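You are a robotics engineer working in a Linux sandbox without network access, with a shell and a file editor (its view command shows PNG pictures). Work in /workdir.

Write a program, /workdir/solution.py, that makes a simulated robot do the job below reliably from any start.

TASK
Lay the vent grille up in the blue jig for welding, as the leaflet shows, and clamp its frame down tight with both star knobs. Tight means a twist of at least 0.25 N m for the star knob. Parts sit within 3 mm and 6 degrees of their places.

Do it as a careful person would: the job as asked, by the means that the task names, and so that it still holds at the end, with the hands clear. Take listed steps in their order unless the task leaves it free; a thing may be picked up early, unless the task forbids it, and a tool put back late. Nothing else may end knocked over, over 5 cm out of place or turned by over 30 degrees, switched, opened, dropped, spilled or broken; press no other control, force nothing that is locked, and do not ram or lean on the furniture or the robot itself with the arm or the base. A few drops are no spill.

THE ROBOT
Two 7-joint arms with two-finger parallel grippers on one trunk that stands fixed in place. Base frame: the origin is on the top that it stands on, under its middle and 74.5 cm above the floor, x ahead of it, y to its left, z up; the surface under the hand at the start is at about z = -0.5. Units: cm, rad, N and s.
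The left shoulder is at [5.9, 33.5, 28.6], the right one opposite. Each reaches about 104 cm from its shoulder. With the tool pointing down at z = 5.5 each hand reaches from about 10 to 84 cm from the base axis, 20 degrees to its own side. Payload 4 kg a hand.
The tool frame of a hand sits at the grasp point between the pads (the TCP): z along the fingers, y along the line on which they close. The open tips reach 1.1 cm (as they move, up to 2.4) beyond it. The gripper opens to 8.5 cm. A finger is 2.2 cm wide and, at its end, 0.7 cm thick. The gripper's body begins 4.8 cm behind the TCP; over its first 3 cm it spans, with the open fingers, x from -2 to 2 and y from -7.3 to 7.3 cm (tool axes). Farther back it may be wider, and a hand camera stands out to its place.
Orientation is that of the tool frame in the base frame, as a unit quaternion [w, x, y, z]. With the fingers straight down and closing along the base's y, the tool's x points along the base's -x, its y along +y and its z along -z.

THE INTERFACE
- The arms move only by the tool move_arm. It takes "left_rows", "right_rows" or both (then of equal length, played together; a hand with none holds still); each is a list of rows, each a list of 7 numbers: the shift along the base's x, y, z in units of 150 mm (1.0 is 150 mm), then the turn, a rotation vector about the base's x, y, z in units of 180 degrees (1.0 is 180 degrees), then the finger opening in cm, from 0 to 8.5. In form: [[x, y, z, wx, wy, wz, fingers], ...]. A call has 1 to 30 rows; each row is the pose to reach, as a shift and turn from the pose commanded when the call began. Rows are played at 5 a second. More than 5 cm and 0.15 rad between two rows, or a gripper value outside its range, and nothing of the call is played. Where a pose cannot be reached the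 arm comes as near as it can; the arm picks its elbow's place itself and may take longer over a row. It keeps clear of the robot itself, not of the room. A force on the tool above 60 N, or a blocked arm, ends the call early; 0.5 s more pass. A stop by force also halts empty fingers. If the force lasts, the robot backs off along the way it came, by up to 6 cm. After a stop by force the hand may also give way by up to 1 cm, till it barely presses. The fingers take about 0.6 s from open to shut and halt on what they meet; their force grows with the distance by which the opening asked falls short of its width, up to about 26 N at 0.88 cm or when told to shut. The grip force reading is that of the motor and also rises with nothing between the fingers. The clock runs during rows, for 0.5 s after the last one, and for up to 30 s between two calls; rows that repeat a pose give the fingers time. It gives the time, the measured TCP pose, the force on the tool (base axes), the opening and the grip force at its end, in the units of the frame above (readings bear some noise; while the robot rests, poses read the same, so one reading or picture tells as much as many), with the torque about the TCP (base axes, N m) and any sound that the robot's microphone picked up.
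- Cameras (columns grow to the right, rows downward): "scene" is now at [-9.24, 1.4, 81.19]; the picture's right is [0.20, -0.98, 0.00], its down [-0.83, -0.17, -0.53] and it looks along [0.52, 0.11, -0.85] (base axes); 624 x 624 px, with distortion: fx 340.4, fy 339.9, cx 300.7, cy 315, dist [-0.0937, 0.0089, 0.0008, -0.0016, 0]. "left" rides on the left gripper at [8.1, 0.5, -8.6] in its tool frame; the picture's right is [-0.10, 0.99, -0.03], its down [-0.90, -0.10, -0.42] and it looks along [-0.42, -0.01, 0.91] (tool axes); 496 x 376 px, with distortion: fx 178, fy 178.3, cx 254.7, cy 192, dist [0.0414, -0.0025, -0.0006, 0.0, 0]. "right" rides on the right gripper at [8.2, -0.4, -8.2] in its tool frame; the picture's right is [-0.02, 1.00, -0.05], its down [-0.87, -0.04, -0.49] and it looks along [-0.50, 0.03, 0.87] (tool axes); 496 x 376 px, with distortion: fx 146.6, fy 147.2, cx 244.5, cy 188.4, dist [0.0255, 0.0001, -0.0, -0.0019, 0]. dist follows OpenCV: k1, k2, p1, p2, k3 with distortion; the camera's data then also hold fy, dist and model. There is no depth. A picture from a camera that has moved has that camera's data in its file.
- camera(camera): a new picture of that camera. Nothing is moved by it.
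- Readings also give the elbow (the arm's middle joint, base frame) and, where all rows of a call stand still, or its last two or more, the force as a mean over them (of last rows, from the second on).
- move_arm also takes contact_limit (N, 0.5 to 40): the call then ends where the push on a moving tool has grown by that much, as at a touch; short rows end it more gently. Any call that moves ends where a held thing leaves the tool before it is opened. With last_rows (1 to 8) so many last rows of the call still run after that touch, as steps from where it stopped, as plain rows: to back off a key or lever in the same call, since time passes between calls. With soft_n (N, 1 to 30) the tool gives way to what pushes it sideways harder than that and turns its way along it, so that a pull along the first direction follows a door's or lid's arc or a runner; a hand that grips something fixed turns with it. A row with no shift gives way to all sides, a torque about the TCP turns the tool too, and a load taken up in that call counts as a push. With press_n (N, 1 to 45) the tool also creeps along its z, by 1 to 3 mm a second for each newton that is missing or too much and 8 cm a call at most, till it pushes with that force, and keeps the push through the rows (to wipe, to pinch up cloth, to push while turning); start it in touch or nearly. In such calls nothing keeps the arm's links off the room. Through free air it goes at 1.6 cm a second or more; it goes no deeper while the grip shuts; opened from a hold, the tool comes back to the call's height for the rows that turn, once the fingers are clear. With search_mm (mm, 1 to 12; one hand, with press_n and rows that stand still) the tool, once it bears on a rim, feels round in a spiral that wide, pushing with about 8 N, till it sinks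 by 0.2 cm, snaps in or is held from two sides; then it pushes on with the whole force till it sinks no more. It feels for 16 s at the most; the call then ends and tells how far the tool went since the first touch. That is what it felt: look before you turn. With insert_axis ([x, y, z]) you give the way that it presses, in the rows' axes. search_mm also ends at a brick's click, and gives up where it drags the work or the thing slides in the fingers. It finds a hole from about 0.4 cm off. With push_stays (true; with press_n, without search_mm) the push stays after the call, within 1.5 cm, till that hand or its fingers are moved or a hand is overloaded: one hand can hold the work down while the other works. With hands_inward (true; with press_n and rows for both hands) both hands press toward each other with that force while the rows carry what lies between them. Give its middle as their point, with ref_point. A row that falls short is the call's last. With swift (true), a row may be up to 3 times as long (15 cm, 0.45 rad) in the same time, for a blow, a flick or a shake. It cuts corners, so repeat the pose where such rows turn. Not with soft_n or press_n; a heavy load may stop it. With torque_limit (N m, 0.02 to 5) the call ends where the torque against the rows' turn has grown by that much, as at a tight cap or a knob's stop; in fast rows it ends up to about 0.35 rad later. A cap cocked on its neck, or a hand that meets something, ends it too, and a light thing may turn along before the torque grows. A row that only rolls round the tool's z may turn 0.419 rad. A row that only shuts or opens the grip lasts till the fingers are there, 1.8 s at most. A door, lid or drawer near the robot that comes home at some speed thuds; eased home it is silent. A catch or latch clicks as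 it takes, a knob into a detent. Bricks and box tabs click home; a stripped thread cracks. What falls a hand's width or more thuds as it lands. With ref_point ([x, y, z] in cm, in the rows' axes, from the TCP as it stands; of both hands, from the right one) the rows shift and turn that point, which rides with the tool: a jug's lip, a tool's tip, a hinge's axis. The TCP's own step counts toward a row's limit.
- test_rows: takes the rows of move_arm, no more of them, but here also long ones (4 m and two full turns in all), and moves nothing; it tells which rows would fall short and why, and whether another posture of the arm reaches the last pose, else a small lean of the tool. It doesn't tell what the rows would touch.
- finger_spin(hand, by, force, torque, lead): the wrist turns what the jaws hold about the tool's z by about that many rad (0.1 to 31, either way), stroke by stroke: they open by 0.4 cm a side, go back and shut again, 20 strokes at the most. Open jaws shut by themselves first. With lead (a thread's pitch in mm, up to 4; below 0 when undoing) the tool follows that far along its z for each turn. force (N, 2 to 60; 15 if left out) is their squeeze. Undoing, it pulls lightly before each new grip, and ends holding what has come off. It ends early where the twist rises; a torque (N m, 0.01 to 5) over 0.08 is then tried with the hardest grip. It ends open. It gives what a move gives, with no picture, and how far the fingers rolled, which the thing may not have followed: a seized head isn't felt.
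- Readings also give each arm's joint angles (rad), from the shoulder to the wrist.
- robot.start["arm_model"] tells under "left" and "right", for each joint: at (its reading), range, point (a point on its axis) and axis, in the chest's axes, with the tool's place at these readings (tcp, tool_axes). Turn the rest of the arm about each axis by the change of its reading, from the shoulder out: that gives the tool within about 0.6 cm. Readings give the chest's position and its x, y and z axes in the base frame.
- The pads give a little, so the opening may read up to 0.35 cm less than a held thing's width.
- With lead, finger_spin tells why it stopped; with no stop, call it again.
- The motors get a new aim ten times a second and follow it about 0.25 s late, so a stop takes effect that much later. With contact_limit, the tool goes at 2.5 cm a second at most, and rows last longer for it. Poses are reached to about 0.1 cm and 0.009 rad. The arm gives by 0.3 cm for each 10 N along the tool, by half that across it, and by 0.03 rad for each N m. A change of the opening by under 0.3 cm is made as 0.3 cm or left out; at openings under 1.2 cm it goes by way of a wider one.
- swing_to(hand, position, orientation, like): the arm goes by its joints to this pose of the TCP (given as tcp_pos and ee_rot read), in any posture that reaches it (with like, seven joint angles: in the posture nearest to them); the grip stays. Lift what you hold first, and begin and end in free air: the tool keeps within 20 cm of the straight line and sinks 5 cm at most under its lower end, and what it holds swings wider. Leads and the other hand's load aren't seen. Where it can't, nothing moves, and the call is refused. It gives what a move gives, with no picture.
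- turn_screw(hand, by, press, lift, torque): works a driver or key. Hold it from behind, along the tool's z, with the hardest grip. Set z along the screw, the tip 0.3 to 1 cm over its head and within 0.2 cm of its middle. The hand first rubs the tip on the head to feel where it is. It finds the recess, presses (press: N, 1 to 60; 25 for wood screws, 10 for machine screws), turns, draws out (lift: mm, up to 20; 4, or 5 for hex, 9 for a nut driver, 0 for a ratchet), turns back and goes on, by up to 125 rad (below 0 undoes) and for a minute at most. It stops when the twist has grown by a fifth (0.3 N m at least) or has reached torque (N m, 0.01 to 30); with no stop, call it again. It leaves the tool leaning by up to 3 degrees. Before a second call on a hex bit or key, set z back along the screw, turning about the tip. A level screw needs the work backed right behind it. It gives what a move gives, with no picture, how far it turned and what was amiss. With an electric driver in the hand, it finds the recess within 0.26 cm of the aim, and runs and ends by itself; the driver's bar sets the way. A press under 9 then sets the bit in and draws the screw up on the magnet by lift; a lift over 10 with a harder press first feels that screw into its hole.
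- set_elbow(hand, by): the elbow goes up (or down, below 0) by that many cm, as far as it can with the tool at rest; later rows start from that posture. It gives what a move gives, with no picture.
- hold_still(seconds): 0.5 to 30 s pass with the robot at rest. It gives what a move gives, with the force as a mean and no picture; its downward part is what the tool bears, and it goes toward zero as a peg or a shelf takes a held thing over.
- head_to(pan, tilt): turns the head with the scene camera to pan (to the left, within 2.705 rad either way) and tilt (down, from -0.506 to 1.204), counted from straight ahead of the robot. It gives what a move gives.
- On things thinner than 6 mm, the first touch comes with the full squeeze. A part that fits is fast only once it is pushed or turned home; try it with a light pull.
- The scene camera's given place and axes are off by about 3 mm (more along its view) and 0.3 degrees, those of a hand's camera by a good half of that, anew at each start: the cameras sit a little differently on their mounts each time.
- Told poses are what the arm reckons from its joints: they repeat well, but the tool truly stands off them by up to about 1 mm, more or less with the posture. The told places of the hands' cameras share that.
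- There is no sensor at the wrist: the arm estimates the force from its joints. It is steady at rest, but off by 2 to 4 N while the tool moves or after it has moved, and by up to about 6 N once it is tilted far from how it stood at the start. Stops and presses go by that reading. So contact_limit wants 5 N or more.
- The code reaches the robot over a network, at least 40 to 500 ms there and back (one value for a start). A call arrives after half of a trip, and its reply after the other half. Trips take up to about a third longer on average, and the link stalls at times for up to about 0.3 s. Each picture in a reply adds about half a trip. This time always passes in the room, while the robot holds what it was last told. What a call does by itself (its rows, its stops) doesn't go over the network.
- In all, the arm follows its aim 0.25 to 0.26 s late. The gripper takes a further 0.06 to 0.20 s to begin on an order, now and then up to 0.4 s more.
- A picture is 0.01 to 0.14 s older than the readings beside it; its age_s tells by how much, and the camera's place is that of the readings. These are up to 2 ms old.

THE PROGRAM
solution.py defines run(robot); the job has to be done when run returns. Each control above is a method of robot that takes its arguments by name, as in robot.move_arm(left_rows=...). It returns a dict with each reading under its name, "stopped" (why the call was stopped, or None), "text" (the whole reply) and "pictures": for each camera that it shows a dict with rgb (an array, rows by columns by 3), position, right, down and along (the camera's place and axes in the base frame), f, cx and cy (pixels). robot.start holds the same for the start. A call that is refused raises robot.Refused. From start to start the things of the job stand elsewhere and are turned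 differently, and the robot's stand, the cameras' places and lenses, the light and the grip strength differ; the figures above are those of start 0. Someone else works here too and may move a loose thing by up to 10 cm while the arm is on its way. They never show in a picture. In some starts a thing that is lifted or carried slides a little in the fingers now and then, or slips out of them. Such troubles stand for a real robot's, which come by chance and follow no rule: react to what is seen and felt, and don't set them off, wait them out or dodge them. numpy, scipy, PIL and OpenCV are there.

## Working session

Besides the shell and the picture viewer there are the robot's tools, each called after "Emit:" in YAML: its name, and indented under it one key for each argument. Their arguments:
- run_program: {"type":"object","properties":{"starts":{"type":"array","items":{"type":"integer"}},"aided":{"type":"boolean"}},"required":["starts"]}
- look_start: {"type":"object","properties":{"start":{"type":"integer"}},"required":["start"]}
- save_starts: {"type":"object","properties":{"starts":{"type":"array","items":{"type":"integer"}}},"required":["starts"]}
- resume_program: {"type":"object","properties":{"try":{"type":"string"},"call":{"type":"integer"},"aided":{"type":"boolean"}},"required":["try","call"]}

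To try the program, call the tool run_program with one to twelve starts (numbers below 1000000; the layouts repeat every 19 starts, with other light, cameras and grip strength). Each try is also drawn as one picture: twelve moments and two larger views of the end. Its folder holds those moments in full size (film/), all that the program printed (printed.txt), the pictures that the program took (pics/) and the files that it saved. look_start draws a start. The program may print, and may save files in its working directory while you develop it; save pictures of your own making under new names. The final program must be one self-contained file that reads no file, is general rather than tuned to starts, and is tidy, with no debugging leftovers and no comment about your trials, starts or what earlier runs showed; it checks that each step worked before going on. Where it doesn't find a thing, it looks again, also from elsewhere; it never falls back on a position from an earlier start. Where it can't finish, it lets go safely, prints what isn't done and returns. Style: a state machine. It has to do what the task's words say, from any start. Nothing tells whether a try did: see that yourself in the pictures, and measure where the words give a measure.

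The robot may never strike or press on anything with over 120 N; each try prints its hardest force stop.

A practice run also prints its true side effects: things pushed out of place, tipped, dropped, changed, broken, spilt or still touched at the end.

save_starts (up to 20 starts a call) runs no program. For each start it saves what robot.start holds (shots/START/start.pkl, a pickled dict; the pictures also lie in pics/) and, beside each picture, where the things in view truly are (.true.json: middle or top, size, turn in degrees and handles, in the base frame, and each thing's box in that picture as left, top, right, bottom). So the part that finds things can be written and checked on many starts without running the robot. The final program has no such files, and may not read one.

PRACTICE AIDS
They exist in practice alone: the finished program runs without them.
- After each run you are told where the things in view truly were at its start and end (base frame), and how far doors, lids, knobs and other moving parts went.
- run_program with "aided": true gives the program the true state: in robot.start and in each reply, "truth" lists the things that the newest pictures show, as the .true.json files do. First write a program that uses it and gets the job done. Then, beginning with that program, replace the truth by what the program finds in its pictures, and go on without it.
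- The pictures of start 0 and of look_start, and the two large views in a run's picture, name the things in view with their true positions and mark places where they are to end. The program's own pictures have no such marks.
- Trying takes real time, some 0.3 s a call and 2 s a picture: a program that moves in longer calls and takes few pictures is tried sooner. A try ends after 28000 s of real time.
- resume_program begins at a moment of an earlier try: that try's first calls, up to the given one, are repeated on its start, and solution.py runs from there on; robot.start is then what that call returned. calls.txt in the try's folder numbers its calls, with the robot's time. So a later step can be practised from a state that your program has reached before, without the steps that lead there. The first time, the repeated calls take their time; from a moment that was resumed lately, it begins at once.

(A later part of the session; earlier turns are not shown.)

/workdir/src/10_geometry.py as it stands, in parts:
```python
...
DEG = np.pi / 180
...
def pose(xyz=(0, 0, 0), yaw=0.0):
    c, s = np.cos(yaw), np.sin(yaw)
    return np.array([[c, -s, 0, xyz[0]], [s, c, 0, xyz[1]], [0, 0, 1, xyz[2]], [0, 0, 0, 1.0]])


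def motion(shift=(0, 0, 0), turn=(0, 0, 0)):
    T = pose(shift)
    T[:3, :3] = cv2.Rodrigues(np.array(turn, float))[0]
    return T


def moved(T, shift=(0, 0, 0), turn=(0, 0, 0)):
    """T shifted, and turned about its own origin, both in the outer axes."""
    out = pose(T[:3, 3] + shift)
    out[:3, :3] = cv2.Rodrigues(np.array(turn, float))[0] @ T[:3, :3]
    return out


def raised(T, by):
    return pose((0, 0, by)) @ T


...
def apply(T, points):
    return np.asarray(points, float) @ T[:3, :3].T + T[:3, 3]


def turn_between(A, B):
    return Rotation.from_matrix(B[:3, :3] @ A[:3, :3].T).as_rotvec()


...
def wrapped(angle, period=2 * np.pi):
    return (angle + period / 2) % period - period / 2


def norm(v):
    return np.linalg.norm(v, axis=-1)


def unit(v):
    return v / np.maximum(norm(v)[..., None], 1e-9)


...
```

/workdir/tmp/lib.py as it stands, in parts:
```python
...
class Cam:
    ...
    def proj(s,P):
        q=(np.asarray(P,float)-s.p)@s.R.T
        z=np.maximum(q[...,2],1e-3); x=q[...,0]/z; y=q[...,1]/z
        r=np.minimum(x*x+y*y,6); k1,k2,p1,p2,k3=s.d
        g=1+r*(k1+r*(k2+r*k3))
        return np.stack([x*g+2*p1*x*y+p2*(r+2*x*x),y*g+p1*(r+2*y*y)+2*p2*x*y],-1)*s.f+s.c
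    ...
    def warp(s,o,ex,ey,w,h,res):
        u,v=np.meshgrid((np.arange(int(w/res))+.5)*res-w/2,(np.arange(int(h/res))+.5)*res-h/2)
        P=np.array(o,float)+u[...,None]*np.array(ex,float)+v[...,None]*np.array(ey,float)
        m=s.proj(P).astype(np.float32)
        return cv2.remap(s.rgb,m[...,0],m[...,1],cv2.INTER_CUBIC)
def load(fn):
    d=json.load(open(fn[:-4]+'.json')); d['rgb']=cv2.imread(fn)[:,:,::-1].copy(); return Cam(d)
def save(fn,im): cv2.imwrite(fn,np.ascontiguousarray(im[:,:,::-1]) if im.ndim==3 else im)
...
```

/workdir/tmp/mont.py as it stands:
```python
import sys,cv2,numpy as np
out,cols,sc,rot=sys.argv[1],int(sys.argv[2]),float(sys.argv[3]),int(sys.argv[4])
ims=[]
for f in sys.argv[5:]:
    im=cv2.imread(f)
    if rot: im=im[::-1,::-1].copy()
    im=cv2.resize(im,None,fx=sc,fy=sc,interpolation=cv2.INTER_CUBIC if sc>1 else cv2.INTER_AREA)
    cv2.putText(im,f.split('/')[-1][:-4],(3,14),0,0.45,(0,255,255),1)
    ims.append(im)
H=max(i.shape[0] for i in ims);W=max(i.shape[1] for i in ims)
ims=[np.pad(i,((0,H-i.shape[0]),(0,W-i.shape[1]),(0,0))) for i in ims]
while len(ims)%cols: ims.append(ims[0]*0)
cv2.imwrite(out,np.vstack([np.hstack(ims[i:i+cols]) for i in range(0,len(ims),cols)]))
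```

View /workdir/runs/005_start1/film.png

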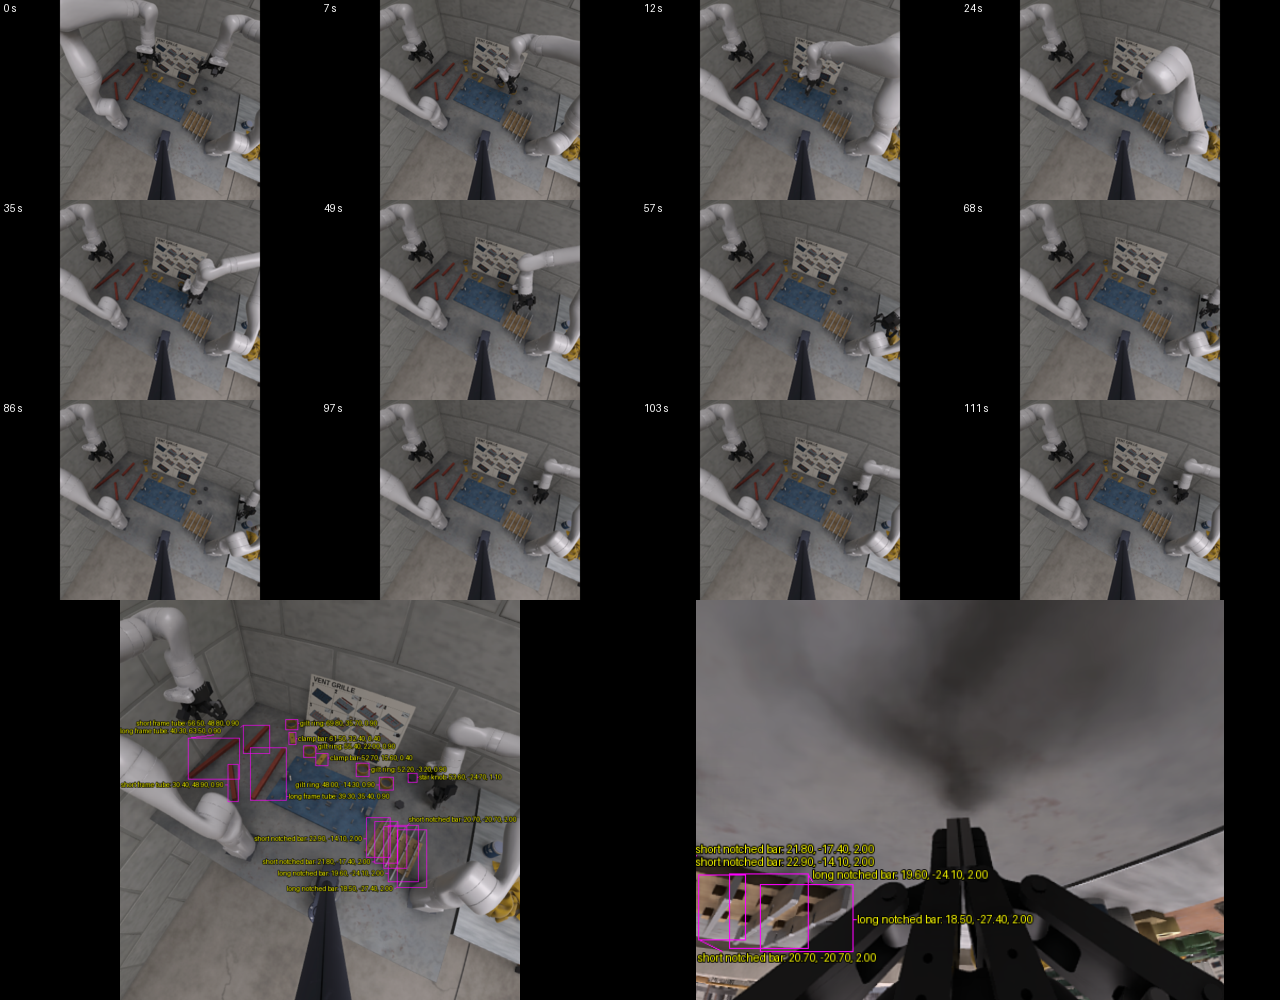

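```bash
cd /workdir; cat > src/30_arm.py <<'E'


# ---------------------------------------------------------------- one arm

def tool_pose(xyz, heading, pitch=0.0):
    """Fingers down, the camera toward the heading; pitch leans the wrist that way."""
    return pose(xyz, heading) @ motion(turn=(0, pitch, 0)) @ np.diag([1.0, -1, -1, 1])


def tip_reach(opening):
    """How far the fingertips stand out beyond the TCP: the fingers swing on links."""
    return 2.4 - 5.3 * (1 - np.sqrt(1 - ((opening / 2 - 0.5) / 5.7) ** 2))


class Linkage:
    """Forward and inverse kinematics from the robot's own arm model."""

    def __init__(self, model, chest):
        self.limits = np.array(model['range'])
        axes, points = np.array(model['axis'], float), np.array(model['point']) + chest
        tool = pose(np.array(model['tcp']) + chest)
        tool[:3, :3] = np.array(model['tool_axes']).T
        self.axes, self.points = unit(axes), points
        frames = self.frames(-np.array(model['at']))
        self.axes = np.array([T[:3, :3] @ a for T, a in zip(frames, self.axes)])
        self.points = np.array([apply(T, p) for T, p in zip(frames, points)])
        self.tool = frames[6] @ tool
        self.base = self.points[0, :2]

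    def frames(self, q):
        out, T = [], np.eye(4)
        for axis, point, angle in zip(self.axes, self.points, q):
            step = motion(turn=axis * angle)
            step[:3, 3] = point - step[:3, :3] @ point
            T = T @ step
            out.append(T)
        return out

    def forward(self, q):
        """The tool's pose and the places of shoulder, elbow and wrist."""
        frames = self.frames(q)
        return frames[6] @ self.tool, np.array([apply(frames[i], self.points[i]) for i in (1, 3, 5)])

    def inverse(self, T, spare=0.015):
        """Joint angles for a pose with the elbow straight up, or None."""
        shoulder, elbow, wrist = self.points[[1, 3, 5]]
        upper, fore, aside = elbow[2] - shoulder[2], wrist[2] - elbow[2], wrist[1] - self.base[1]
        x, y, z = apply(T, (0, 0, wrist[2] - self.tool[2, 3])) - (*self.base, shoulder[2])
        out = np.sqrt(max(x * x + y * y - aside ** 2, 1e-6))
        cosine = (out ** 2 + z ** 2 - upper ** 2 - fore ** 2) / (2 * upper * fore)
        if not -1 < cosine < np.cos(0.3):
            return None
        q1, q4 = np.arctan2(y, x) - np.arctan2(aside, out), np.arccos(cosine)
        q2 = np.arctan2(out, z) - np.arctan2(fore * np.sin(q4), upper + fore * cosine)
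        M = ((pose(yaw=q1) @ motion(turn=(0, q2 + q4, 0)))[:3, :3].T @ T[:3, :3] @ self.tool[:3, :3].T)
        q5 = wrapped(np.arctan2(M[1, 2], M[0, 2]), np.pi) if abs(M[1, 2]) > 0.01 else 0.0
        M = pose(yaw=-q5)[:3, :3] @ M
        q = np.array([q1, q2, 0, q4, q5, np.arctan2(M[0, 2], M[2, 2]), np.arctan2(M[1, 0], M[1, 1])])
        q[::2] *= np.sign(self.axes[::2, 2])
        spare = np.r_[[spare] * 6, 0.12]
        return q if np.all((q > self.limits[:, 0] + spare) & (q < self.limits[:, 1] - spare)) else None


class Arm:
    """The moves of one arm, in absolute poses."""

    def __init__(self, robot, side):
        self.robot, self.side = robot, side
        self.linkage = Linkage(robot.start['arm_model'][side], np.array(robot.start['chest position']))
        self.read(robot.start)
        self.aim, self.fingers = self.T, min(self.opening, 8.5)

    def read(self, reply):
        w, x, y, z = reply[self.side + '_ee_rot']
        self.T = pose(reply[self.side + '_tcp_pos'])
        self.T[:3, :3] = Rotation.from_quat([x, y, z, w]).as_matrix()
        self.q = np.array(reply[self.side + '_joint angles'])
        self.opening = reply[self.side + '_opening']
        self.force = np.array(reply[self.side + '_wrist_force'])
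        self.reply = reply

    def play(self, poses, fingers=None, **options):
        """Plays the poses as rows. Gives why the call stopped early, or None."""
        self.fingers = self.fingers if fingers is None else float(np.clip(fingers, 0, 8.5))
        rows = [np.r_[(T - self.aim)[:3, 3] / 15, turn_between(self.aim, T) / np.pi, self.fingers].tolist()
                for T in poses]
        self.read(self.robot.move_arm(**{self.side + '_rows': rows}, **options))
        short = norm((self.T - poses[-1])[:3, 3]) > 1.0 or norm(turn_between(self.T, poses[-1])) > 0.06
        self.aim = self.T if self.reply['stopped'] or short else poses[-1]
        return self.reply['stopped'] or ('fell short' if short else None)

    def line(self, T, fingers=None, step=2.0, **options):
        shift, turn = (T - self.aim)[:3, 3], turn_between(self.aim, T)
        n = int(np.clip(np.ceil(max(norm(shift) / step, norm(turn) / 0.1)), 1, 30))
        return self.play([moved(self.aim, shift * k / n, turn * k / n) for k in range(1, n + 1)], fingers, **options)

    def grip(self, fingers):
        self.play([self.aim], fingers)

    def swing(self, q, T):
        x, y, z, w = Rotation.from_matrix(T[:3, :3]).as_quat().tolist()
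        self.read(self.robot.swing_to(hand=self.side, position=T[:3, 3].tolist(), orientation=[w, x, y, z],
                                      like=q.tolist()))
        self.aim = self.T if self.reply['stopped'] else T
        return self.reply['stopped']
E
cat src/10_geometry.py src/30_arm.py > solution.py; cat >> solution.py <<'E'
def run(robot):
    np.set_printoptions(precision=3, suppress=True, linewidth=200)
    L, R = Arm(robot, 'left'), Arm(robot, 'right')
    def err(a, T): return np.r_[(a.T - T)[:3, 3], turn_between(T, a.T) / DEG].round(2)
    def sw(a, T):
        q = a.linkage.inverse(T)
        if q is None: print('no ik', T[:3, 3]); return
        try: a.swing(q, T)
        except robot.Refused as e: print('REFUSED', e); return
        print('swing', a.reply['clock'], q, (a.q - q).round(2), err(a, T))
    sw(L, tool_pose((35, 20, 20), 0))
    sw(R, tool_pose((36, -3, 26), -90 * DEG, 85 * DEG))
    for g in (8.5, 3.5, 0):
        L.grip(g); print(L.reply['clock'], L.opening); robot.camera(camera='right')
    sw(L, tool_pose((35, 20, 20), -90 * DEG))
    for g in (0, 3.5, 6, 8.5):
        L.grip(g); r = robot.camera(camera='right')
    print(r.keys())
    sw(L, tool_pose((35, 45, 45), 0))
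    sw(R, tool_pose((15, -12, 25), -45 * DEG, 70 * DEG)); robot.camera(camera='right')
    sw(R, tool_pose((15, 0, 22), 0, 50 * DEG)); robot.camera(camera='right')
    T = tool_pose((35, 9, 9), 0)
    sw(R, T)
    for g in (8.5, 6.5, 4, 2, 0):
        T = tool_pose((35, 2, 0.87 + tip_reach(g) + 0.5), 0)
        R.line(raised(T, 3), g); R.line(T); print('line', err(R, T))
        for k in range(3):
            R.play([moved(R.aim, (T - R.T)[:3, 3], turn_between(R.T, T))]); print('  settle', err(R, T), R.force)
        A = R.aim
        for d in (0.4, 0.6, 0.8, 1.0):
            R.line(raised(A, -d), step=0.2); print('  push', g, d, err(R, T), R.force)
        R.line(raised(T, 3))
    for T in [tool_pose((2, -25, 10), 90 * DEG, 30 * DEG), tool_pose((21, -34, 10), 0, 20 * DEG), tool_pose((21, -34, 5), 0, 20 * DEG), tool_pose((17, -30, 6), 0, 27 * DEG), tool_pose((30.5, -33, 5), 0, 0)]:
        if T[0,3] > 2: sw(R, T)
        else: R.line(raised(R.aim, 6))
    print(robot.test_rows(right_rows=[[-k / 30, 0, 0, 0, 0, 0, 0] for k in range(1, 9)])['text'])
    sw(R, tool_pose((25, -56, 45), 0))
    L.grip(2)
    sw(L, tool_pose((30, -5, 15), -42 * DEG))
    sw(L, tool_pose((18, -22, 10), -42 * DEG))
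    print(robot.test_rows(left_rows=[[-k / 20, -k / 20, -0.3, 0, 0, 0, 2] for k in range(1, 9)])['text'])
    sw(L, tool_pose((15, -26, 10), -42 * DEG))
    robot.camera(camera='scene')
    sw(L, tool_pose((16, -16, 12), 30 * DEG))
    sw(L, tool_pose((5, -20, 10), 40 * DEG, 20 * DEG))
    robot.camera(camera='scene')
    print(robot.test_rows(left_rows=[[-k / 30, -k / 18, -0.45, 0, 0, 0, 5] for k in range(1, 9)])['text'])
E
```

```text
(no output)
```

Emit:
run_program:
  starts: [1]
  aided: true

```text
start 1: the program ran to its end; ended at 122 s after 90 calls; force stops 0; side effects: none; picture: runs/006_start1/film.png
truly, at the start (base frame, cm): long frame tube middle [39.3, 35.4, 0.9], turned -7.0 degrees; short frame tube middle [30.4, 48.9, 0.9], turned -148.0 degrees; long notched bar middle [19.6, -24.1, 2.0], turned 162.0 degrees; clamp bar middle [52.7, 15.6, 0.4], turned -16.0 degrees; long frame tube middle [40.3, 63.5, 0.9], turned 156.0 degrees; short frame tube middle [56.5, 48.8, 0.9], turned 166.0 degrees; long notched bar middle [18.5, -27.4, 2.0], turned 162.0 degrees; clamp bar middle [61.5, 32.4, 0.4], turned 28.0 degrees; short notched bar middle [22.9, -14.1, 2.0], turned 162.0 degrees; short notched bar middle [21.8, -17.4, 2.0], turned 162.0 degrees; short notched bar middle [20.7, -20.7, 2.0], turned 162.0 degrees; gilt ring middle [69.8, 35.7, 0.9], turned 179.0 degrees; gilt ring middle [55.4, 22.0, 0.9], turned 116.0 degrees; gilt ring middle [52.2, -3.2, 0.9], turned 35.0 degrees; gilt ring middle [48.0, -14.3, 0.9], turned 8.0 degrees; star knob middle [53.6, -24.7, 1.1], turned -59.0 degrees
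truly, at the end (base frame, cm): long frame tube middle [39.3, 35.4, 0.9], turned -7.0 degrees; short frame tube middle [30.4, 48.9, 0.9], turned -148.0 degrees; long notched bar middle [19.6, -24.1, 2.0], turned 162.0 degrees; clamp bar middle [52.7, 15.6, 0.4], turned -16.0 degrees; long frame tube middle [40.3, 63.5, 0.9], turned 156.0 degrees; short frame tube middle [56.5, 48.8, 0.9], turned 166.0 degrees; long notched bar middle [18.5, -27.4, 2.0], turned 162.0 degrees; clamp bar middle [61.5, 32.4, 0.4], turned 28.0 degrees; short notched bar middle [22.9, -14.1, 2.0], turned 162.0 degrees; short notched bar middle [21.8, -17.4, 2.0], turned 162.0 degrees; short notched bar middle [20.7, -20.7, 2.0], turned 162.0 degrees; gilt ring middle [69.8, 35.7, 0.9], turned 179.0 degrees; gilt ring middle [55.4, 22.0, 0.9], turned 116.0 degrees; gilt ring middle [52.2, -3.2, 0.9], turned 35.0 degrees; gilt ring middle [48.0, -14.3, 0.9], turned 8.0 degrees; star knob middle [53.6, -24.7, 1.1], turned -59.0 degrees
0.02  0.06  0.23 -0.11  0.  ]
  settle [ 0.01  0.    0.05  0.23 -0.11  0.  ] [-1.4  0.6  0.9]
  settle [-0.03 -0.02 -0.08 -0.23  0.11  0.  ] [-1.4  0.8  0.3]
  settle [ 0.01  0.01  0.04 -0.11  0.11  0.  ] [-1.3  0.4  0.3]
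  push 0 0.4 [-0.03 -0.02 -0.38 -0.23  0.11  0.  ] [-1.1  0.8  1.3]
  push 0 0.6 [ 0.01  0.04 -0.46 -0.11  0.11  0.  ] [-1.4  0.5  3.4]
  push 0 0.8 [ 0.01  0.04 -0.46 -0.11  0.    0.  ] [-1.8 -0.1  6.2]
  push 0 1.0 [ 0.01  0.04 -0.46 -0.11  0.    0.  ] [-2.7 -1.1 10.4]
swing 97.5 [-0.044  0.337 -0.     2.424  0.022  0.729  0.024] [ 0.02 -0.    0.03  0.   -0.02 -0.01  0.02] [-0.01 -0.02 -0.04  0.07 -0.19 -0.25]
swing 99.0 [-0.044  0.517 -0.     2.471  0.031  0.502  0.014] [-0.    0.    0.    0.   -0.01 -0.    0.  ] [ 0.   -0.01 -0.01 -0.04 -0.08 -0.23]
swing 100.2 [ 0.114  0.534 -0.     2.486 -0.093  0.592 -0.025] [ 0.   -0.    0.    0.   -0.   -0.    0.01] [-0.03  0.05  0.03  0.11 -0.18 -0.03]
swing 102.1 [-0.005  0.438 -0.     2.491 -0.     0.213  0.005] [ 0.    0.    0.   -0.   -0.    0.    0.01] [ 0.08 -0.03 -0.01  0.    0.11  0.  ]
right hand would fall short: row 6, 7, 8 (row 6: joint 4 at its end (1 is at the shoulder); short by 0.6 cm and 0.0 rad; no clear posture reaches the last pose from here; it does with the tool turned by [-0.192, 0.192, 0.0] rad about the base axes)
swing 107.4 [-0.885 -0.028 -0.     1.428 -0.     1.741  0.885] [ 0.14 -0.    0.13  0.    0.   -0.   -0.01] [0.04 0.01 0.   0.   0.   0.  ]
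swing 112.7 [ 1.005  0.503  0.     1.737  0.     0.902 -0.272] [-0.02  0.   -0.03 -0.    0.02 -0.   -0.02] [ 0.03 -0.05 -0.04  0.    0.    0.06]
swing 114.7 [ 1.354  0.792  0.     1.356  0.     0.993 -0.621] [-0.01  0.   -0.03 -0.    0.02 -0.   -0.02] [-0.03  0.02 -0.06  0.    0.    0.06]
left hand would fall short: row 5, 6, 7, 8 (row 5: the arm would meet the robot's body; short by 1.1 cm and 0.0 rad; no clear posture reaches the last pose from here)
REFUSED it found no way there; nothing moved
swing 119.5 [ 1.367  0.642  0.     1.59   0.     0.909 -1.891] [ 0.01 -0.    0.02  0.   -0.01 -0.01  0.01] [-0.03 -0.01  0.01 -0.22 -0.06 -0.09]
swing 121.9 [ 1.416  0.647  0.     1.747 -0.522  0.628 -1.706] [-0.01 -0.   -0.01  0.01  0.01 -0.01 -0.01] [ 0.    0.06 -0.04 -0.19 -0.1  -0.18]
left hand would fall short: row 5, 6, 7, 8 (row 5: the arm would meet the robot's body; short by 0.5 cm and 0.0 rad; no clear posture reaches the last pose from here; it does with the tool turned by [-0.384, -0.314, 0.175] rad about the base axes)
```

```bash
cd /workdir; head -44 runs/006_start1/printed.txt; python3 tmp/mont.py tmp/o.png 3 1.2 1 $(ls runs/006_start1/pics/*right.png | sed -n 2,21p)
```

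```text
swing 9.6 [ 0.418  0.163  0.     2.062  0.     0.916 -0.417] [-0.05  0.   -0.06 -0.    0.01  0.   -0.02] [ 0.01 -0.01  0.06  0.11 -0.11 -0.11]
swing 17.7 [-0.032  0.725 -0.     2.35  -1.533  1.486 -0.067] [-0.01  0.01 -0.01  0.    0.   -0.    0.01] [-0.03  0.   -0.02  0.19 -0.22  0.12]
18.5 8.52
19.9 3.48
21.4 0.0
swing 26.8 [0.418 0.163 0.    2.062 0.    0.916 1.153] [-0.06  0.   -0.07 -0.    0.02  0.   -0.02] [ 0.02  0.01  0.01  0.08  0.08 -0.16]
dict_keys(['stopped', 'text', 'taken', 'truth', 'pictures'])
swing 35.1 [-0.397  0.009  0.     1.392  0.     1.74   0.397] [ 0.23 -0.01  0.24  0.01 -0.   -0.    0.01] [-0.04  0.02  0.01 -0.23 -0.23  0.  ]
swing 38.2 [ 0.011  0.497 -0.     2.338 -0.744  1.443 -0.22 ] [ 0.01  0.    0.02  0.   -0.    0.01  0.01] [-0.07  0.    0.    0.13  0.11  0.01]
swing 41.1 [ 0.787  0.594 -0.     1.732 -0.574  1.524 -0.543] [-0.01  0.   -0.01 -0.    0.01 -0.   -0.01] [ 0.01  0.02 -0.06 -0.36  0.16  0.04]
swing 44.0 [ 0.964  0.706 -0.     1.58  -0.     0.855 -0.964] [ 0.  0.  0. -0. -0.  0.  0.] [0.01 0.07 0.01 0.   0.   0.11]
line [ 0.   -0.04  0.31 -0.23  0.    0.  ]
  settle [ 0.   -0.08  0.24 -0.92  0.   -0.11] [-2.3 -3.2 12.7]
  settle [ 0.04 -0.22  0.2  -0.34  0.46 -0.23] [-4.5 -6.6 19.2]
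  settle [-0.01  0.02  0.28 -0.57 -0.11  0.23] [-4.6 -8.4 24.4]
  push 8.5 0.4 [-0.01 -0.19  0.13 -1.15  0.    0.23] [ -5.8 -12.4  29.6]
  push 8.5 0.6 [-0.02 -0.34  0.04 -1.38  0.11  0.23] [ -5.9 -14.2  31.3]
  push 8.5 0.8 [-0.02 -0.35  0.02 -1.6   0.11  0.23] [ -6.6 -14.1  35.2]
  push 8.5 1.0 [-0.02 -0.35  0.01 -1.83  0.11  0.11] [ -7.1 -14.3  37.3]
line [ 0.    0.    0.1   0.46 -0.23 -0.11]
  settle [-0.01 -0.01  0.01 -0.23  0.23  0.34] [-2.9  0.7  1.4]
  settle [-0.01  0.01 -0.    0.   -0.34 -0.11] [-3.1  0.8  1.4]
  settle [ 0.01 -0.02  0.01  0.23  0.34 -0.11] [-2.6  1.7  1.3]
  push 6.5 0.4 [ 0.01  0.01 -0.37  0.23  0.34 -0.11] [-3.4 -0.2  1.4]
  push 6.5 0.6 [ 0.02  0.02 -0.46  0.23  0.34 -0.11] [-3.6 -1.1  3.2]
  push 6.5 0.8 [ 0.02  0.04 -0.49  0.11  0.23 -0.11] [-4.4 -2.2  7.9]
  push 6.5 1.0 [ 0.02  0.06 -0.5   0.    0.11 -0.11] [-5.1 -2.9 11.6]
line [0.02 0.01 0.13 0.34 0.23 0.  ]
  settle [-0.04  0.04 -0.04  0.11 -0.46  0.  ] [-2.1 -0.4  0.1]
  settle [ 0.05 -0.03  0.01 -0.11  0.    0.  ] [-2.7  0.5  1.1]
  settle [ 0.05 -0.02 -0.   -0.11  0.    0.  ] [-2.7  0.5  1.2]
  push 4 0.4 [-0.03  0.   -0.41 -0.11  0.    0.  ] [-2.1  0.4  1.6]
  push 4 0.6 [-0.02  0.04 -0.45  0.    0.    0.  ] [-2.7  0.3  5.6]
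  push 4 0.8 [-0.02  0.05 -0.46  0.    0.    0.  ] [-3.  -0.3  8.2]
  push 4 1.0 [-0.02  0.07 -0.46 -0.11  0.    0.  ] [-3.7 -1.2 12.5]
line [0.05 0.04 0.06 0.46 0.   0.  ]
  settle [-0.05 -0.01  0.05 -0.11 -0.23  0.  ] [-0.8  0.1 -0.3]
  settle [-0.05  0.01 -0.07 -0.11 -0.23  0.  ] [-1.2  0.6 -0.7]
  settle [0.07 0.   0.05 0.23 0.46 0.  ] [-2.7  0.4  0.3]
  push 2 0.4 [ 0.07 -0.02 -0.37  0.23  0.34  0.  ] [-3.1 -0.8  1.7]
  push 2 0.6 [ 0.1   0.   -0.47  0.23  0.34  0.  ] [-3.1 -0.2  3.4]
  push 2 0.8 [ 0.1   0.02 -0.48  0.11  0.23  0.  ] [-3.9 -1.1  7.8]
  push 2 1.0 [ 0.09  0.02 -0.48  0.11  0.23  0.  ] [-4.9 -2.4 12.2]
line [ 0.02  0.02  0.06  0.23 -0.11  0.  ]
```

View /workdir/tmp/o.png

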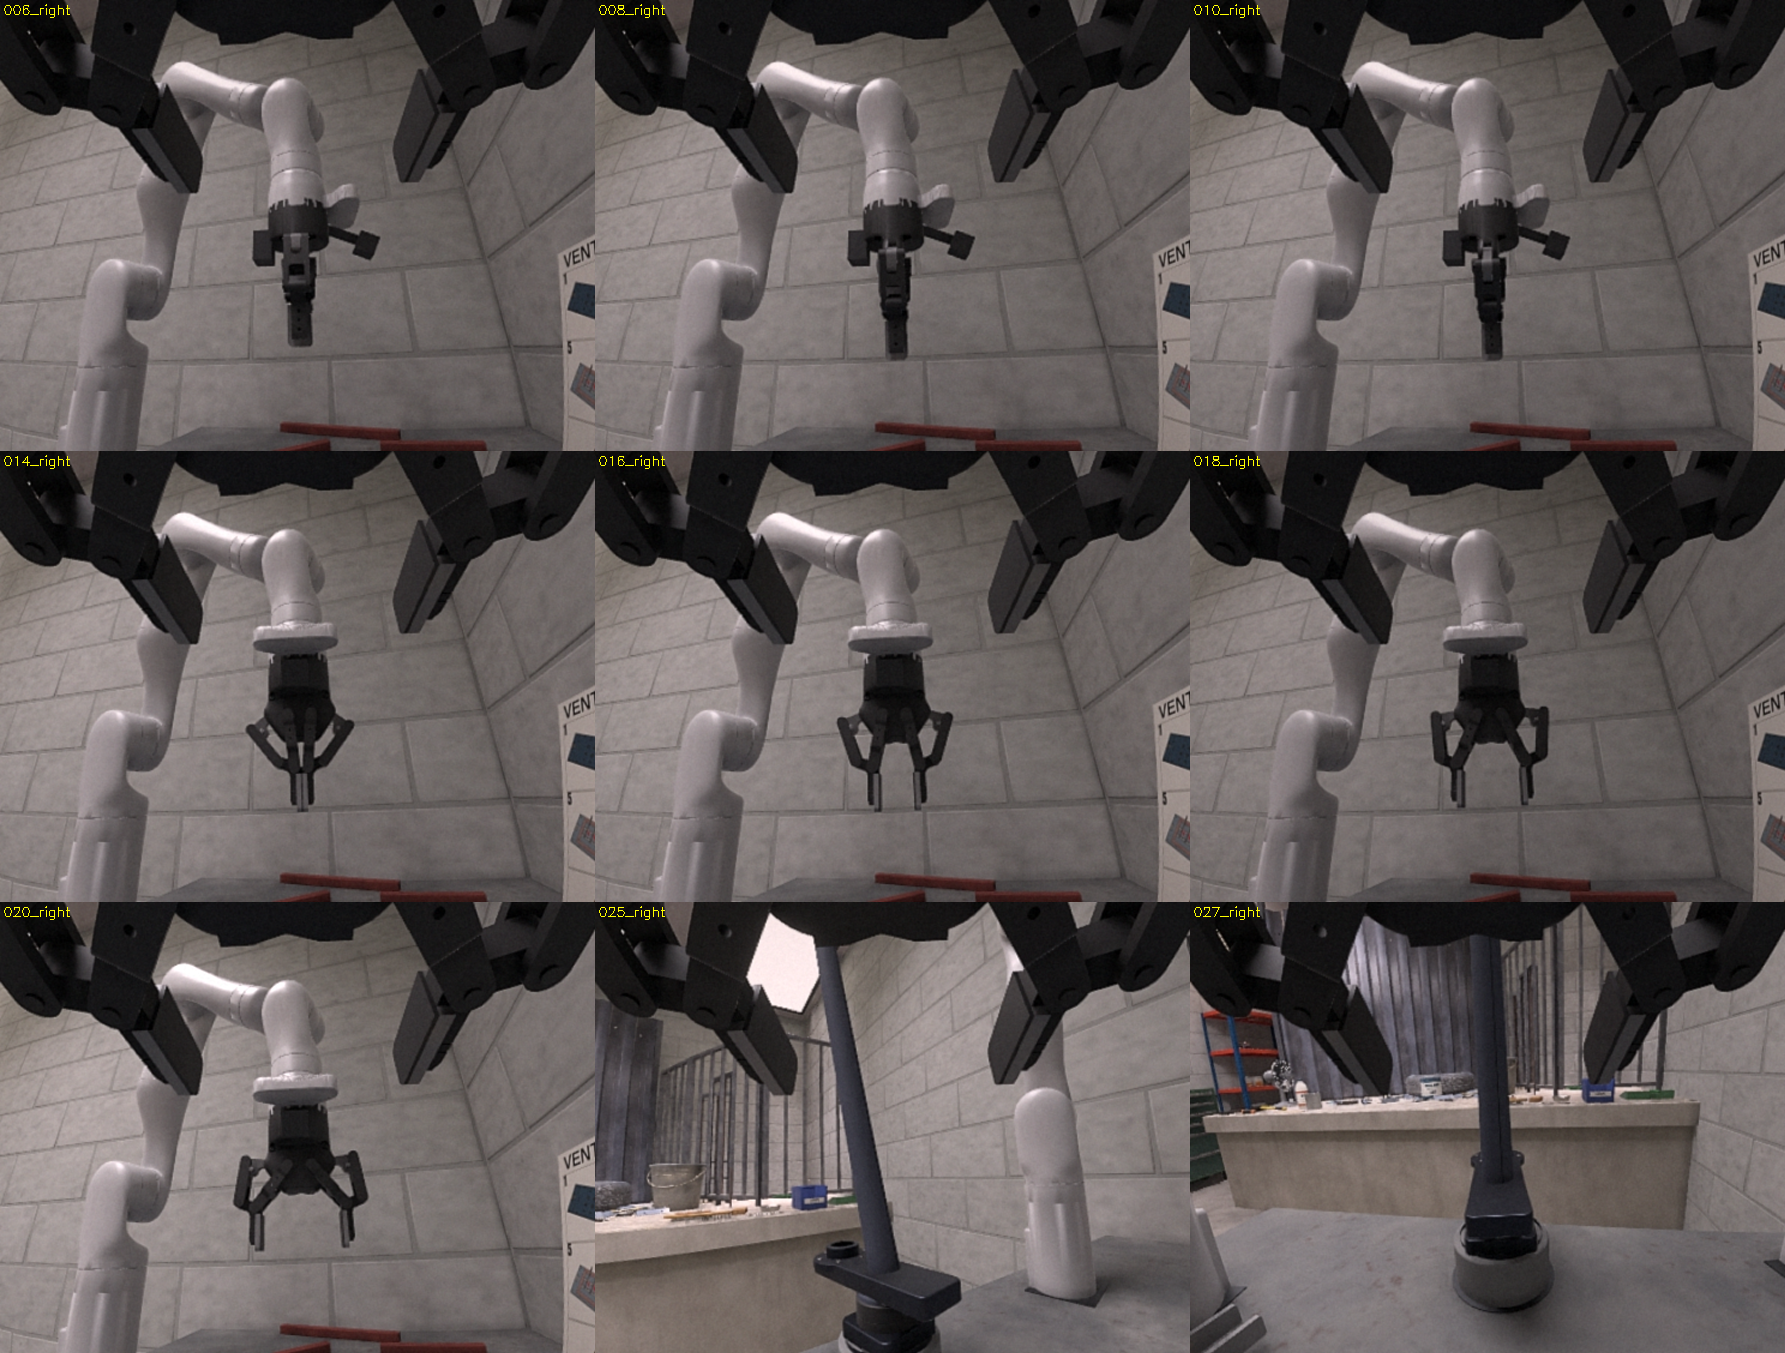

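```bash
cd /workdir/tmp; cat > a.py <<'E'
from lib import *
P='../runs/006_start1/pics/'
def grid(im,w,h,k):
    im=np.clip(255*(im/255.)**.55,0,255).astype(np.uint8)
    for a in range(-w//2,w//2+1):
        for b in range(-h//2,h//2+1):
            cv2.circle(im,(int((w/2+a)*k),int((h/2+b)*k)),0 if a%5 or b%5 else 2,(255,255,0),-1)
    return im
ims=[grid(load(P+f'{n:03d}_right.png').warp([35,20 if n==10 else 19,30],[1,0,0],[0,0,-1],22,30,1/20),22,30,20) for n in (10,14,16,20)]
b=[grid(load(P+'025_right.png').warp([0,0,20],[1,0,0],[0,0,-1],44,60,1/10),44,60,10),
grid(load(P+'027_right.png').warp([0,0,20],[0,1,0],[0,0,-1],44,60,1/10),44,60,10),
grid(load(P+'025_right.png').warp([6,33,20],[1,.3,0]/np.hypot(1,.3),[0,0,-1],44,60,1/10),44,60,10),
grid(load(P+'010_right.png').warp([35,20,40],[1,0,0],[0,0,-1],44,60,1/10),44,60,10)]
save('o.png',np.vstack([np.hstack(ims),np.hstack(b)]))
L=json.load(open('layouts.json'))
print([(t['name'],t['centre']) for t in L['12']['things'] if 'notch' in t['name'] or 'knob' in t['name']])
E
python3 a.py
```

```text
[('long notched bar', [17.0, -23.3, 1.3]), ('long notched bar', [14.6, -25.9, 1.3]), ('short notched bar', [24.1, -15.3, 1.3]), ('short notched bar', [21.7, -18.0, 1.3]), ('short notched bar', [19.3, -20.6, 1.3]), ('star knob', [1.7, -25.3, 0.4])]
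```

View /workdir/tmp/o.png

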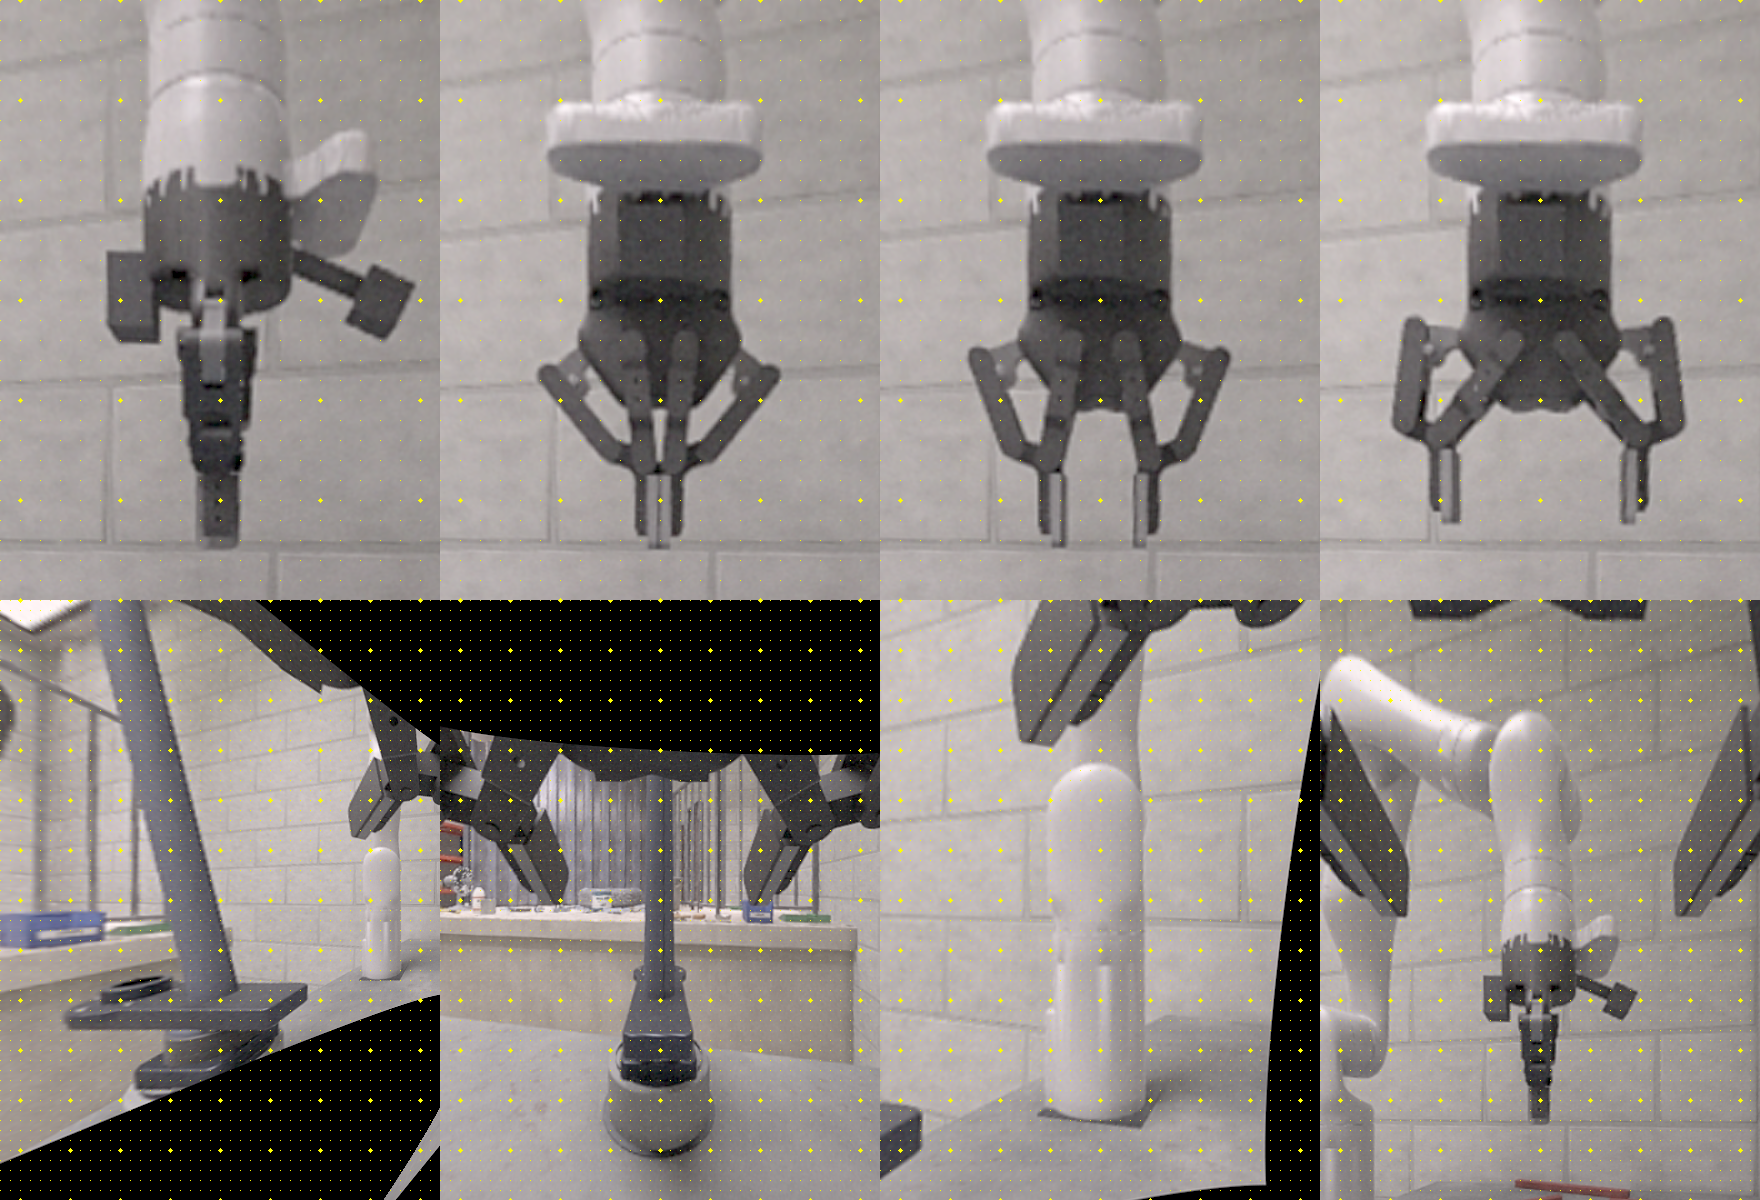

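```bash
cd /workdir/tmp; cat > a.py <<'E'
from lib import *
L=json.load(open('layouts.json'))
im=np.full((900,1500,3),255,np.uint8)
rows={}
for s in range(38):
    l=L[str(s%19)];x,y,a,sc,z=l['jig'];R=Rot.from_euler('z',a,degrees=True)
    for cam in ['scene','left','right']:
        c=load(f'../shots/{s}/pics/000_{cam}.png');H,W=c.rgb.shape[:2]
        def col(P):
            uv=c.proj(P);ok=(uv[:,0]>2)&(uv[:,0]<W-2)&(uv[:,1]>2)&(uv[:,1]<(H-2 if cam=='scene' else 205))
            if ok.sum()<3: return None
            uv=uv[ok].round().astype(int);return np.median(c.rgb[uv[:,1],uv[:,0]],0).astype(float)
        g=np.array([(u,v,0) for u in range(-40,25) for v in range(-58,58) if abs(u)>15 or abs(v)>23])
        tb=col(R.apply(g)+[x,y,z])
        rows.setdefault('table',[]).append(tb)
        def add(n,P):
            k=col(np.array(P))
            if k is not None: rows.setdefault(n,[]).append(k/tb)
        add('jig',R.apply([(u,v,1) for u in range(-12,12) for v in range(-19,19)])+[x,y,z])
        T=json.load(open(f'../shots/{s}/pics/000_{cam}.true.json'))['things']
        bars=[t for t in l['things'] if 'notch' in t['name']]
        add('rack',Rot.from_euler('z',bars[0]['yaw'],degrees=True).apply([(u/2,v/2,-1) for u in range(-12,12) for v in range(-15,15)])+np.mean([t['centre'] for t in bars],0))
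        for t in T:
            if 'box' not in t: continue
            r=Rot.from_euler('z',t['yaw'],degrees=True);l_,w,h=t['size']
            if 'ring' in t['name']:
                d=np.array(t['centre'])-c.p;b=np.arctan2(d[1],d[0])
                P=[(k*np.cos(b+e)*l_*.47,k*np.sin(b+e)*l_*.47,0) for k in (1,-1) for e in np.linspace(-.5,.5,7)]
            else: P=r.apply([(k*l_,0,h/2) for k in np.linspace(-.35,.35,15)])
            add(t['name'].split(' ',1)[-1] if len(t['name'].split())==3 else t['name'],np.array(P)+t['centre'])
cols={'jig':(0,0,255),'rack':(130,90,40),'frame tube':(255,0,0),'gilt ring':(220,200,0),'clamp bar':(0,180,0),'star knob':(0,0,0),'notched bar':(150,150,150)}
for n,v in rows.items():
    v=np.array(v);print(n,len(v),np.percentile(v,[5,50,95],axis=0).round(2).tolist())
    if n=='table':continue
    for k in v:
        m=k.mean()
        cv2.circle(im,(int(500+(k[0]-k[1])/m*600),int(600-(k[1]-k[2])/m*600)),3,cols[n],-1)
for a in np.arange(-.8,1.7,.2):
    for b in np.arange(-.4,1,.2): cv2.putText(im,'+%.1f,%.1f'%(a,b),(int(496+a*600),int(604-b*600)),0,.35,(100,100,200))
save('o.png',im)
E
python3 a.py
```

```text
table 114 [[81.3, 81.65, 77.0], [107.0, 102.0, 99.25], [154.35, 148.7, 144.75]]
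jig 114 [[0.49, 0.67, 0.86], [0.62, 0.81, 1.07], [1.0, 1.31, 1.6]]
rack 100 [[0.82, 0.76, 0.59], [1.04, 0.95, 0.76], [1.41, 1.24, 1.24]]
frame tube 333 [[0.79, 0.42, 0.34], [1.09, 0.59, 0.52], [1.5, 1.01, 0.89]]
notched bar 417 [[0.84, 0.75, 0.66], [1.4, 1.4, 1.38], [1.95, 2.07, 2.13]]
clamp bar 144 [[0.98, 0.8, 0.28], [1.38, 1.15, 0.48], [1.86, 1.58, 0.78]]
gilt ring 343 [[0.57, 0.46, 0.14], [0.78, 0.65, 0.29], [1.2, 1.04, 0.69]]
star knob 92 [[0.33, 0.35, 0.37], [0.47, 0.49, 0.51], [0.73, 0.74, 0.78]]
```

View /workdir/tmp/o.png

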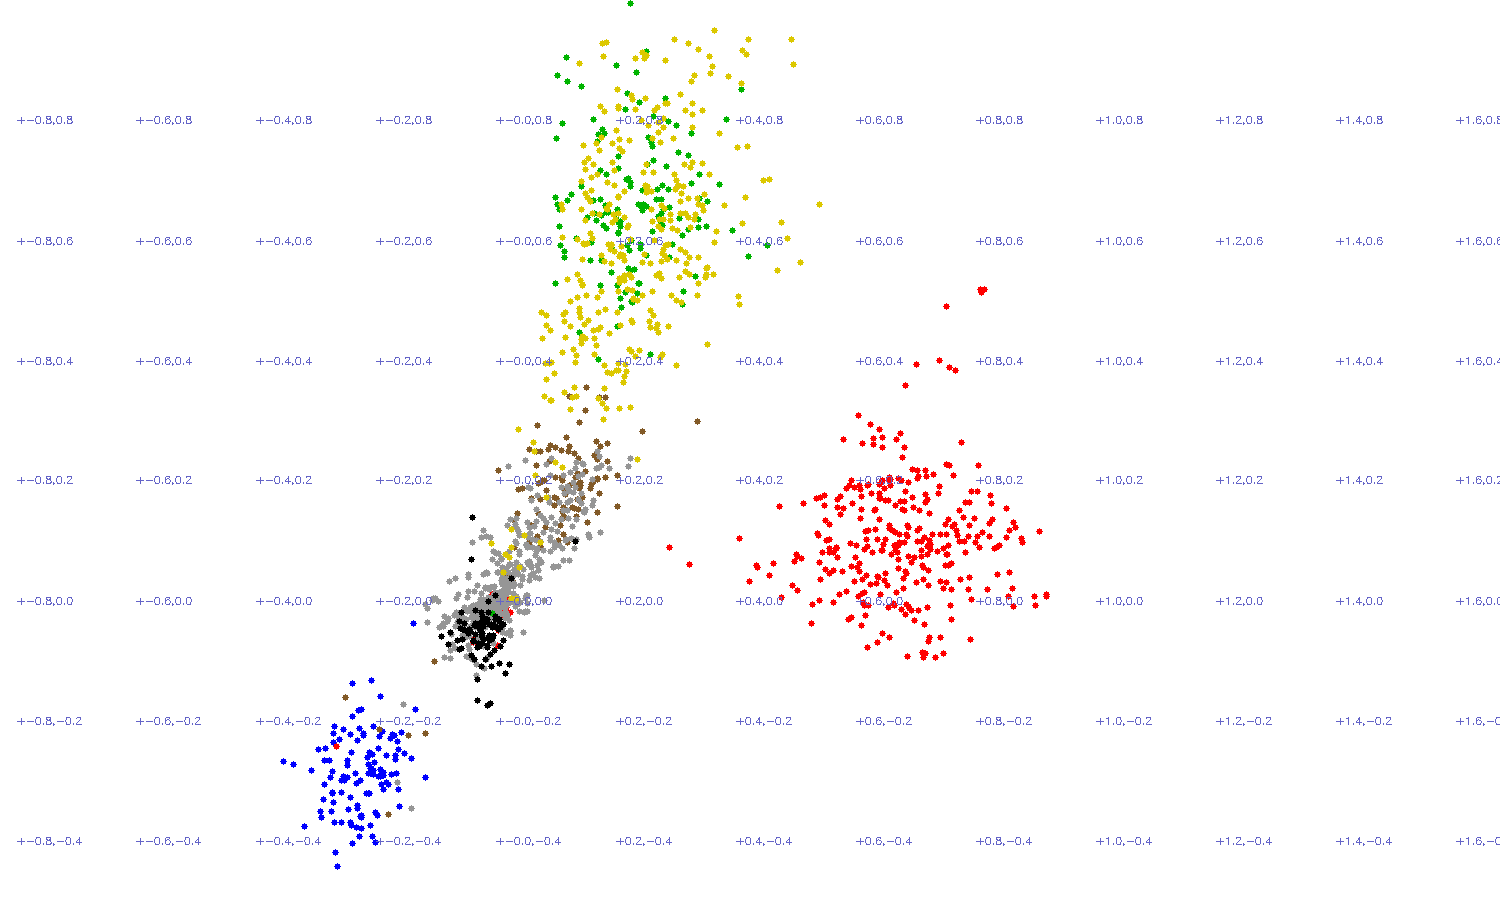

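```bash
cd /workdir/tmp; cat > a.py <<'E'
from lib import *
D=np.array([-.132,.099,-.179]);W=Rot.from_rotvec([-.0015,.0001,-.0018]).as_matrix()
def ld(run,n):
    c=load(f'../runs/{run}_start1/pics/{n:03d}_right.png');c.p=c.p+c.R.T@D;c.R=(c.R.T@W).T;return c
s=.9725
def tile(c,o,yaw=0,side=False):
    R=Rot.from_euler('z',yaw,degrees=True)
    if side:
        d=np.array(o)-c.p;d[2]=0;d/=np.linalg.norm(d);ex=np.array([d[1],-d[0],0])*s;ey=[0,0,-s]
    else: ex,ey=R.apply([s,0,0]),R.apply([0,-s,0])
    im=np.clip(c.warp(o,ex,ey,8,8,.02)*1.8,0,255).astype(np.uint8)
    for a in range(17):
        for b in range(17): cv2.circle(im,(a*25,b*25),0 if a%2 or b%2 else 2 if a==8 and b==8 else 1,(0,255,255),-1)
    return im
z=-.1
a=[tile(ld('003',27),[38.9,-21.1,z+2.5*s]),tile(ld('003',36),[52.7,15.6,z+s],-16),tile(ld('005',29),[48,-14.3,z+2*s]),tile(ld('005',14),[52.7,15.6,z+s],-16)]
b=[tile(ld('005',31),[38.9,-21.1,z+1*s],side=True),tile(ld('003',19),[53.6,-24.7,z+s],side=True),tile(ld('003',19),[52.2,-3.2,z+2*s]),tile(ld('005',40),np.array([35.044,9.406,.87+2*s])+Rot.from_euler('z',-.2002).apply([0,-16.55*s,0]),side=True)]
R=Rot.from_euler('z',162,degrees=True)
def strip(c,o,ey):
    im=np.clip(c.warp(o,R.apply([s,0,0]),ey,32,5,.02)*1.6,0,255).astype(np.uint8)
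    for a in range(65):
        for b in range(11): cv2.circle(im,(a*25,b*25),0 if a%2 or b%2==0 else 3 if (a-32)%10==0 and b==5 else 1,(0,255,255),-1)
    return im
save('o.png',np.vstack([np.hstack(a),np.hstack(b),strip(ld('005',29),np.array([19.6,-24.1,2.04])+R.apply([0,-.25,0]),[0,0,-s]),strip(ld('005',37),np.array([22.9,-14.1,2.04])+R.apply([0,-.25,0]),[0,0,-s])]))
E
python3 a.py
```

```text
(no output)
```

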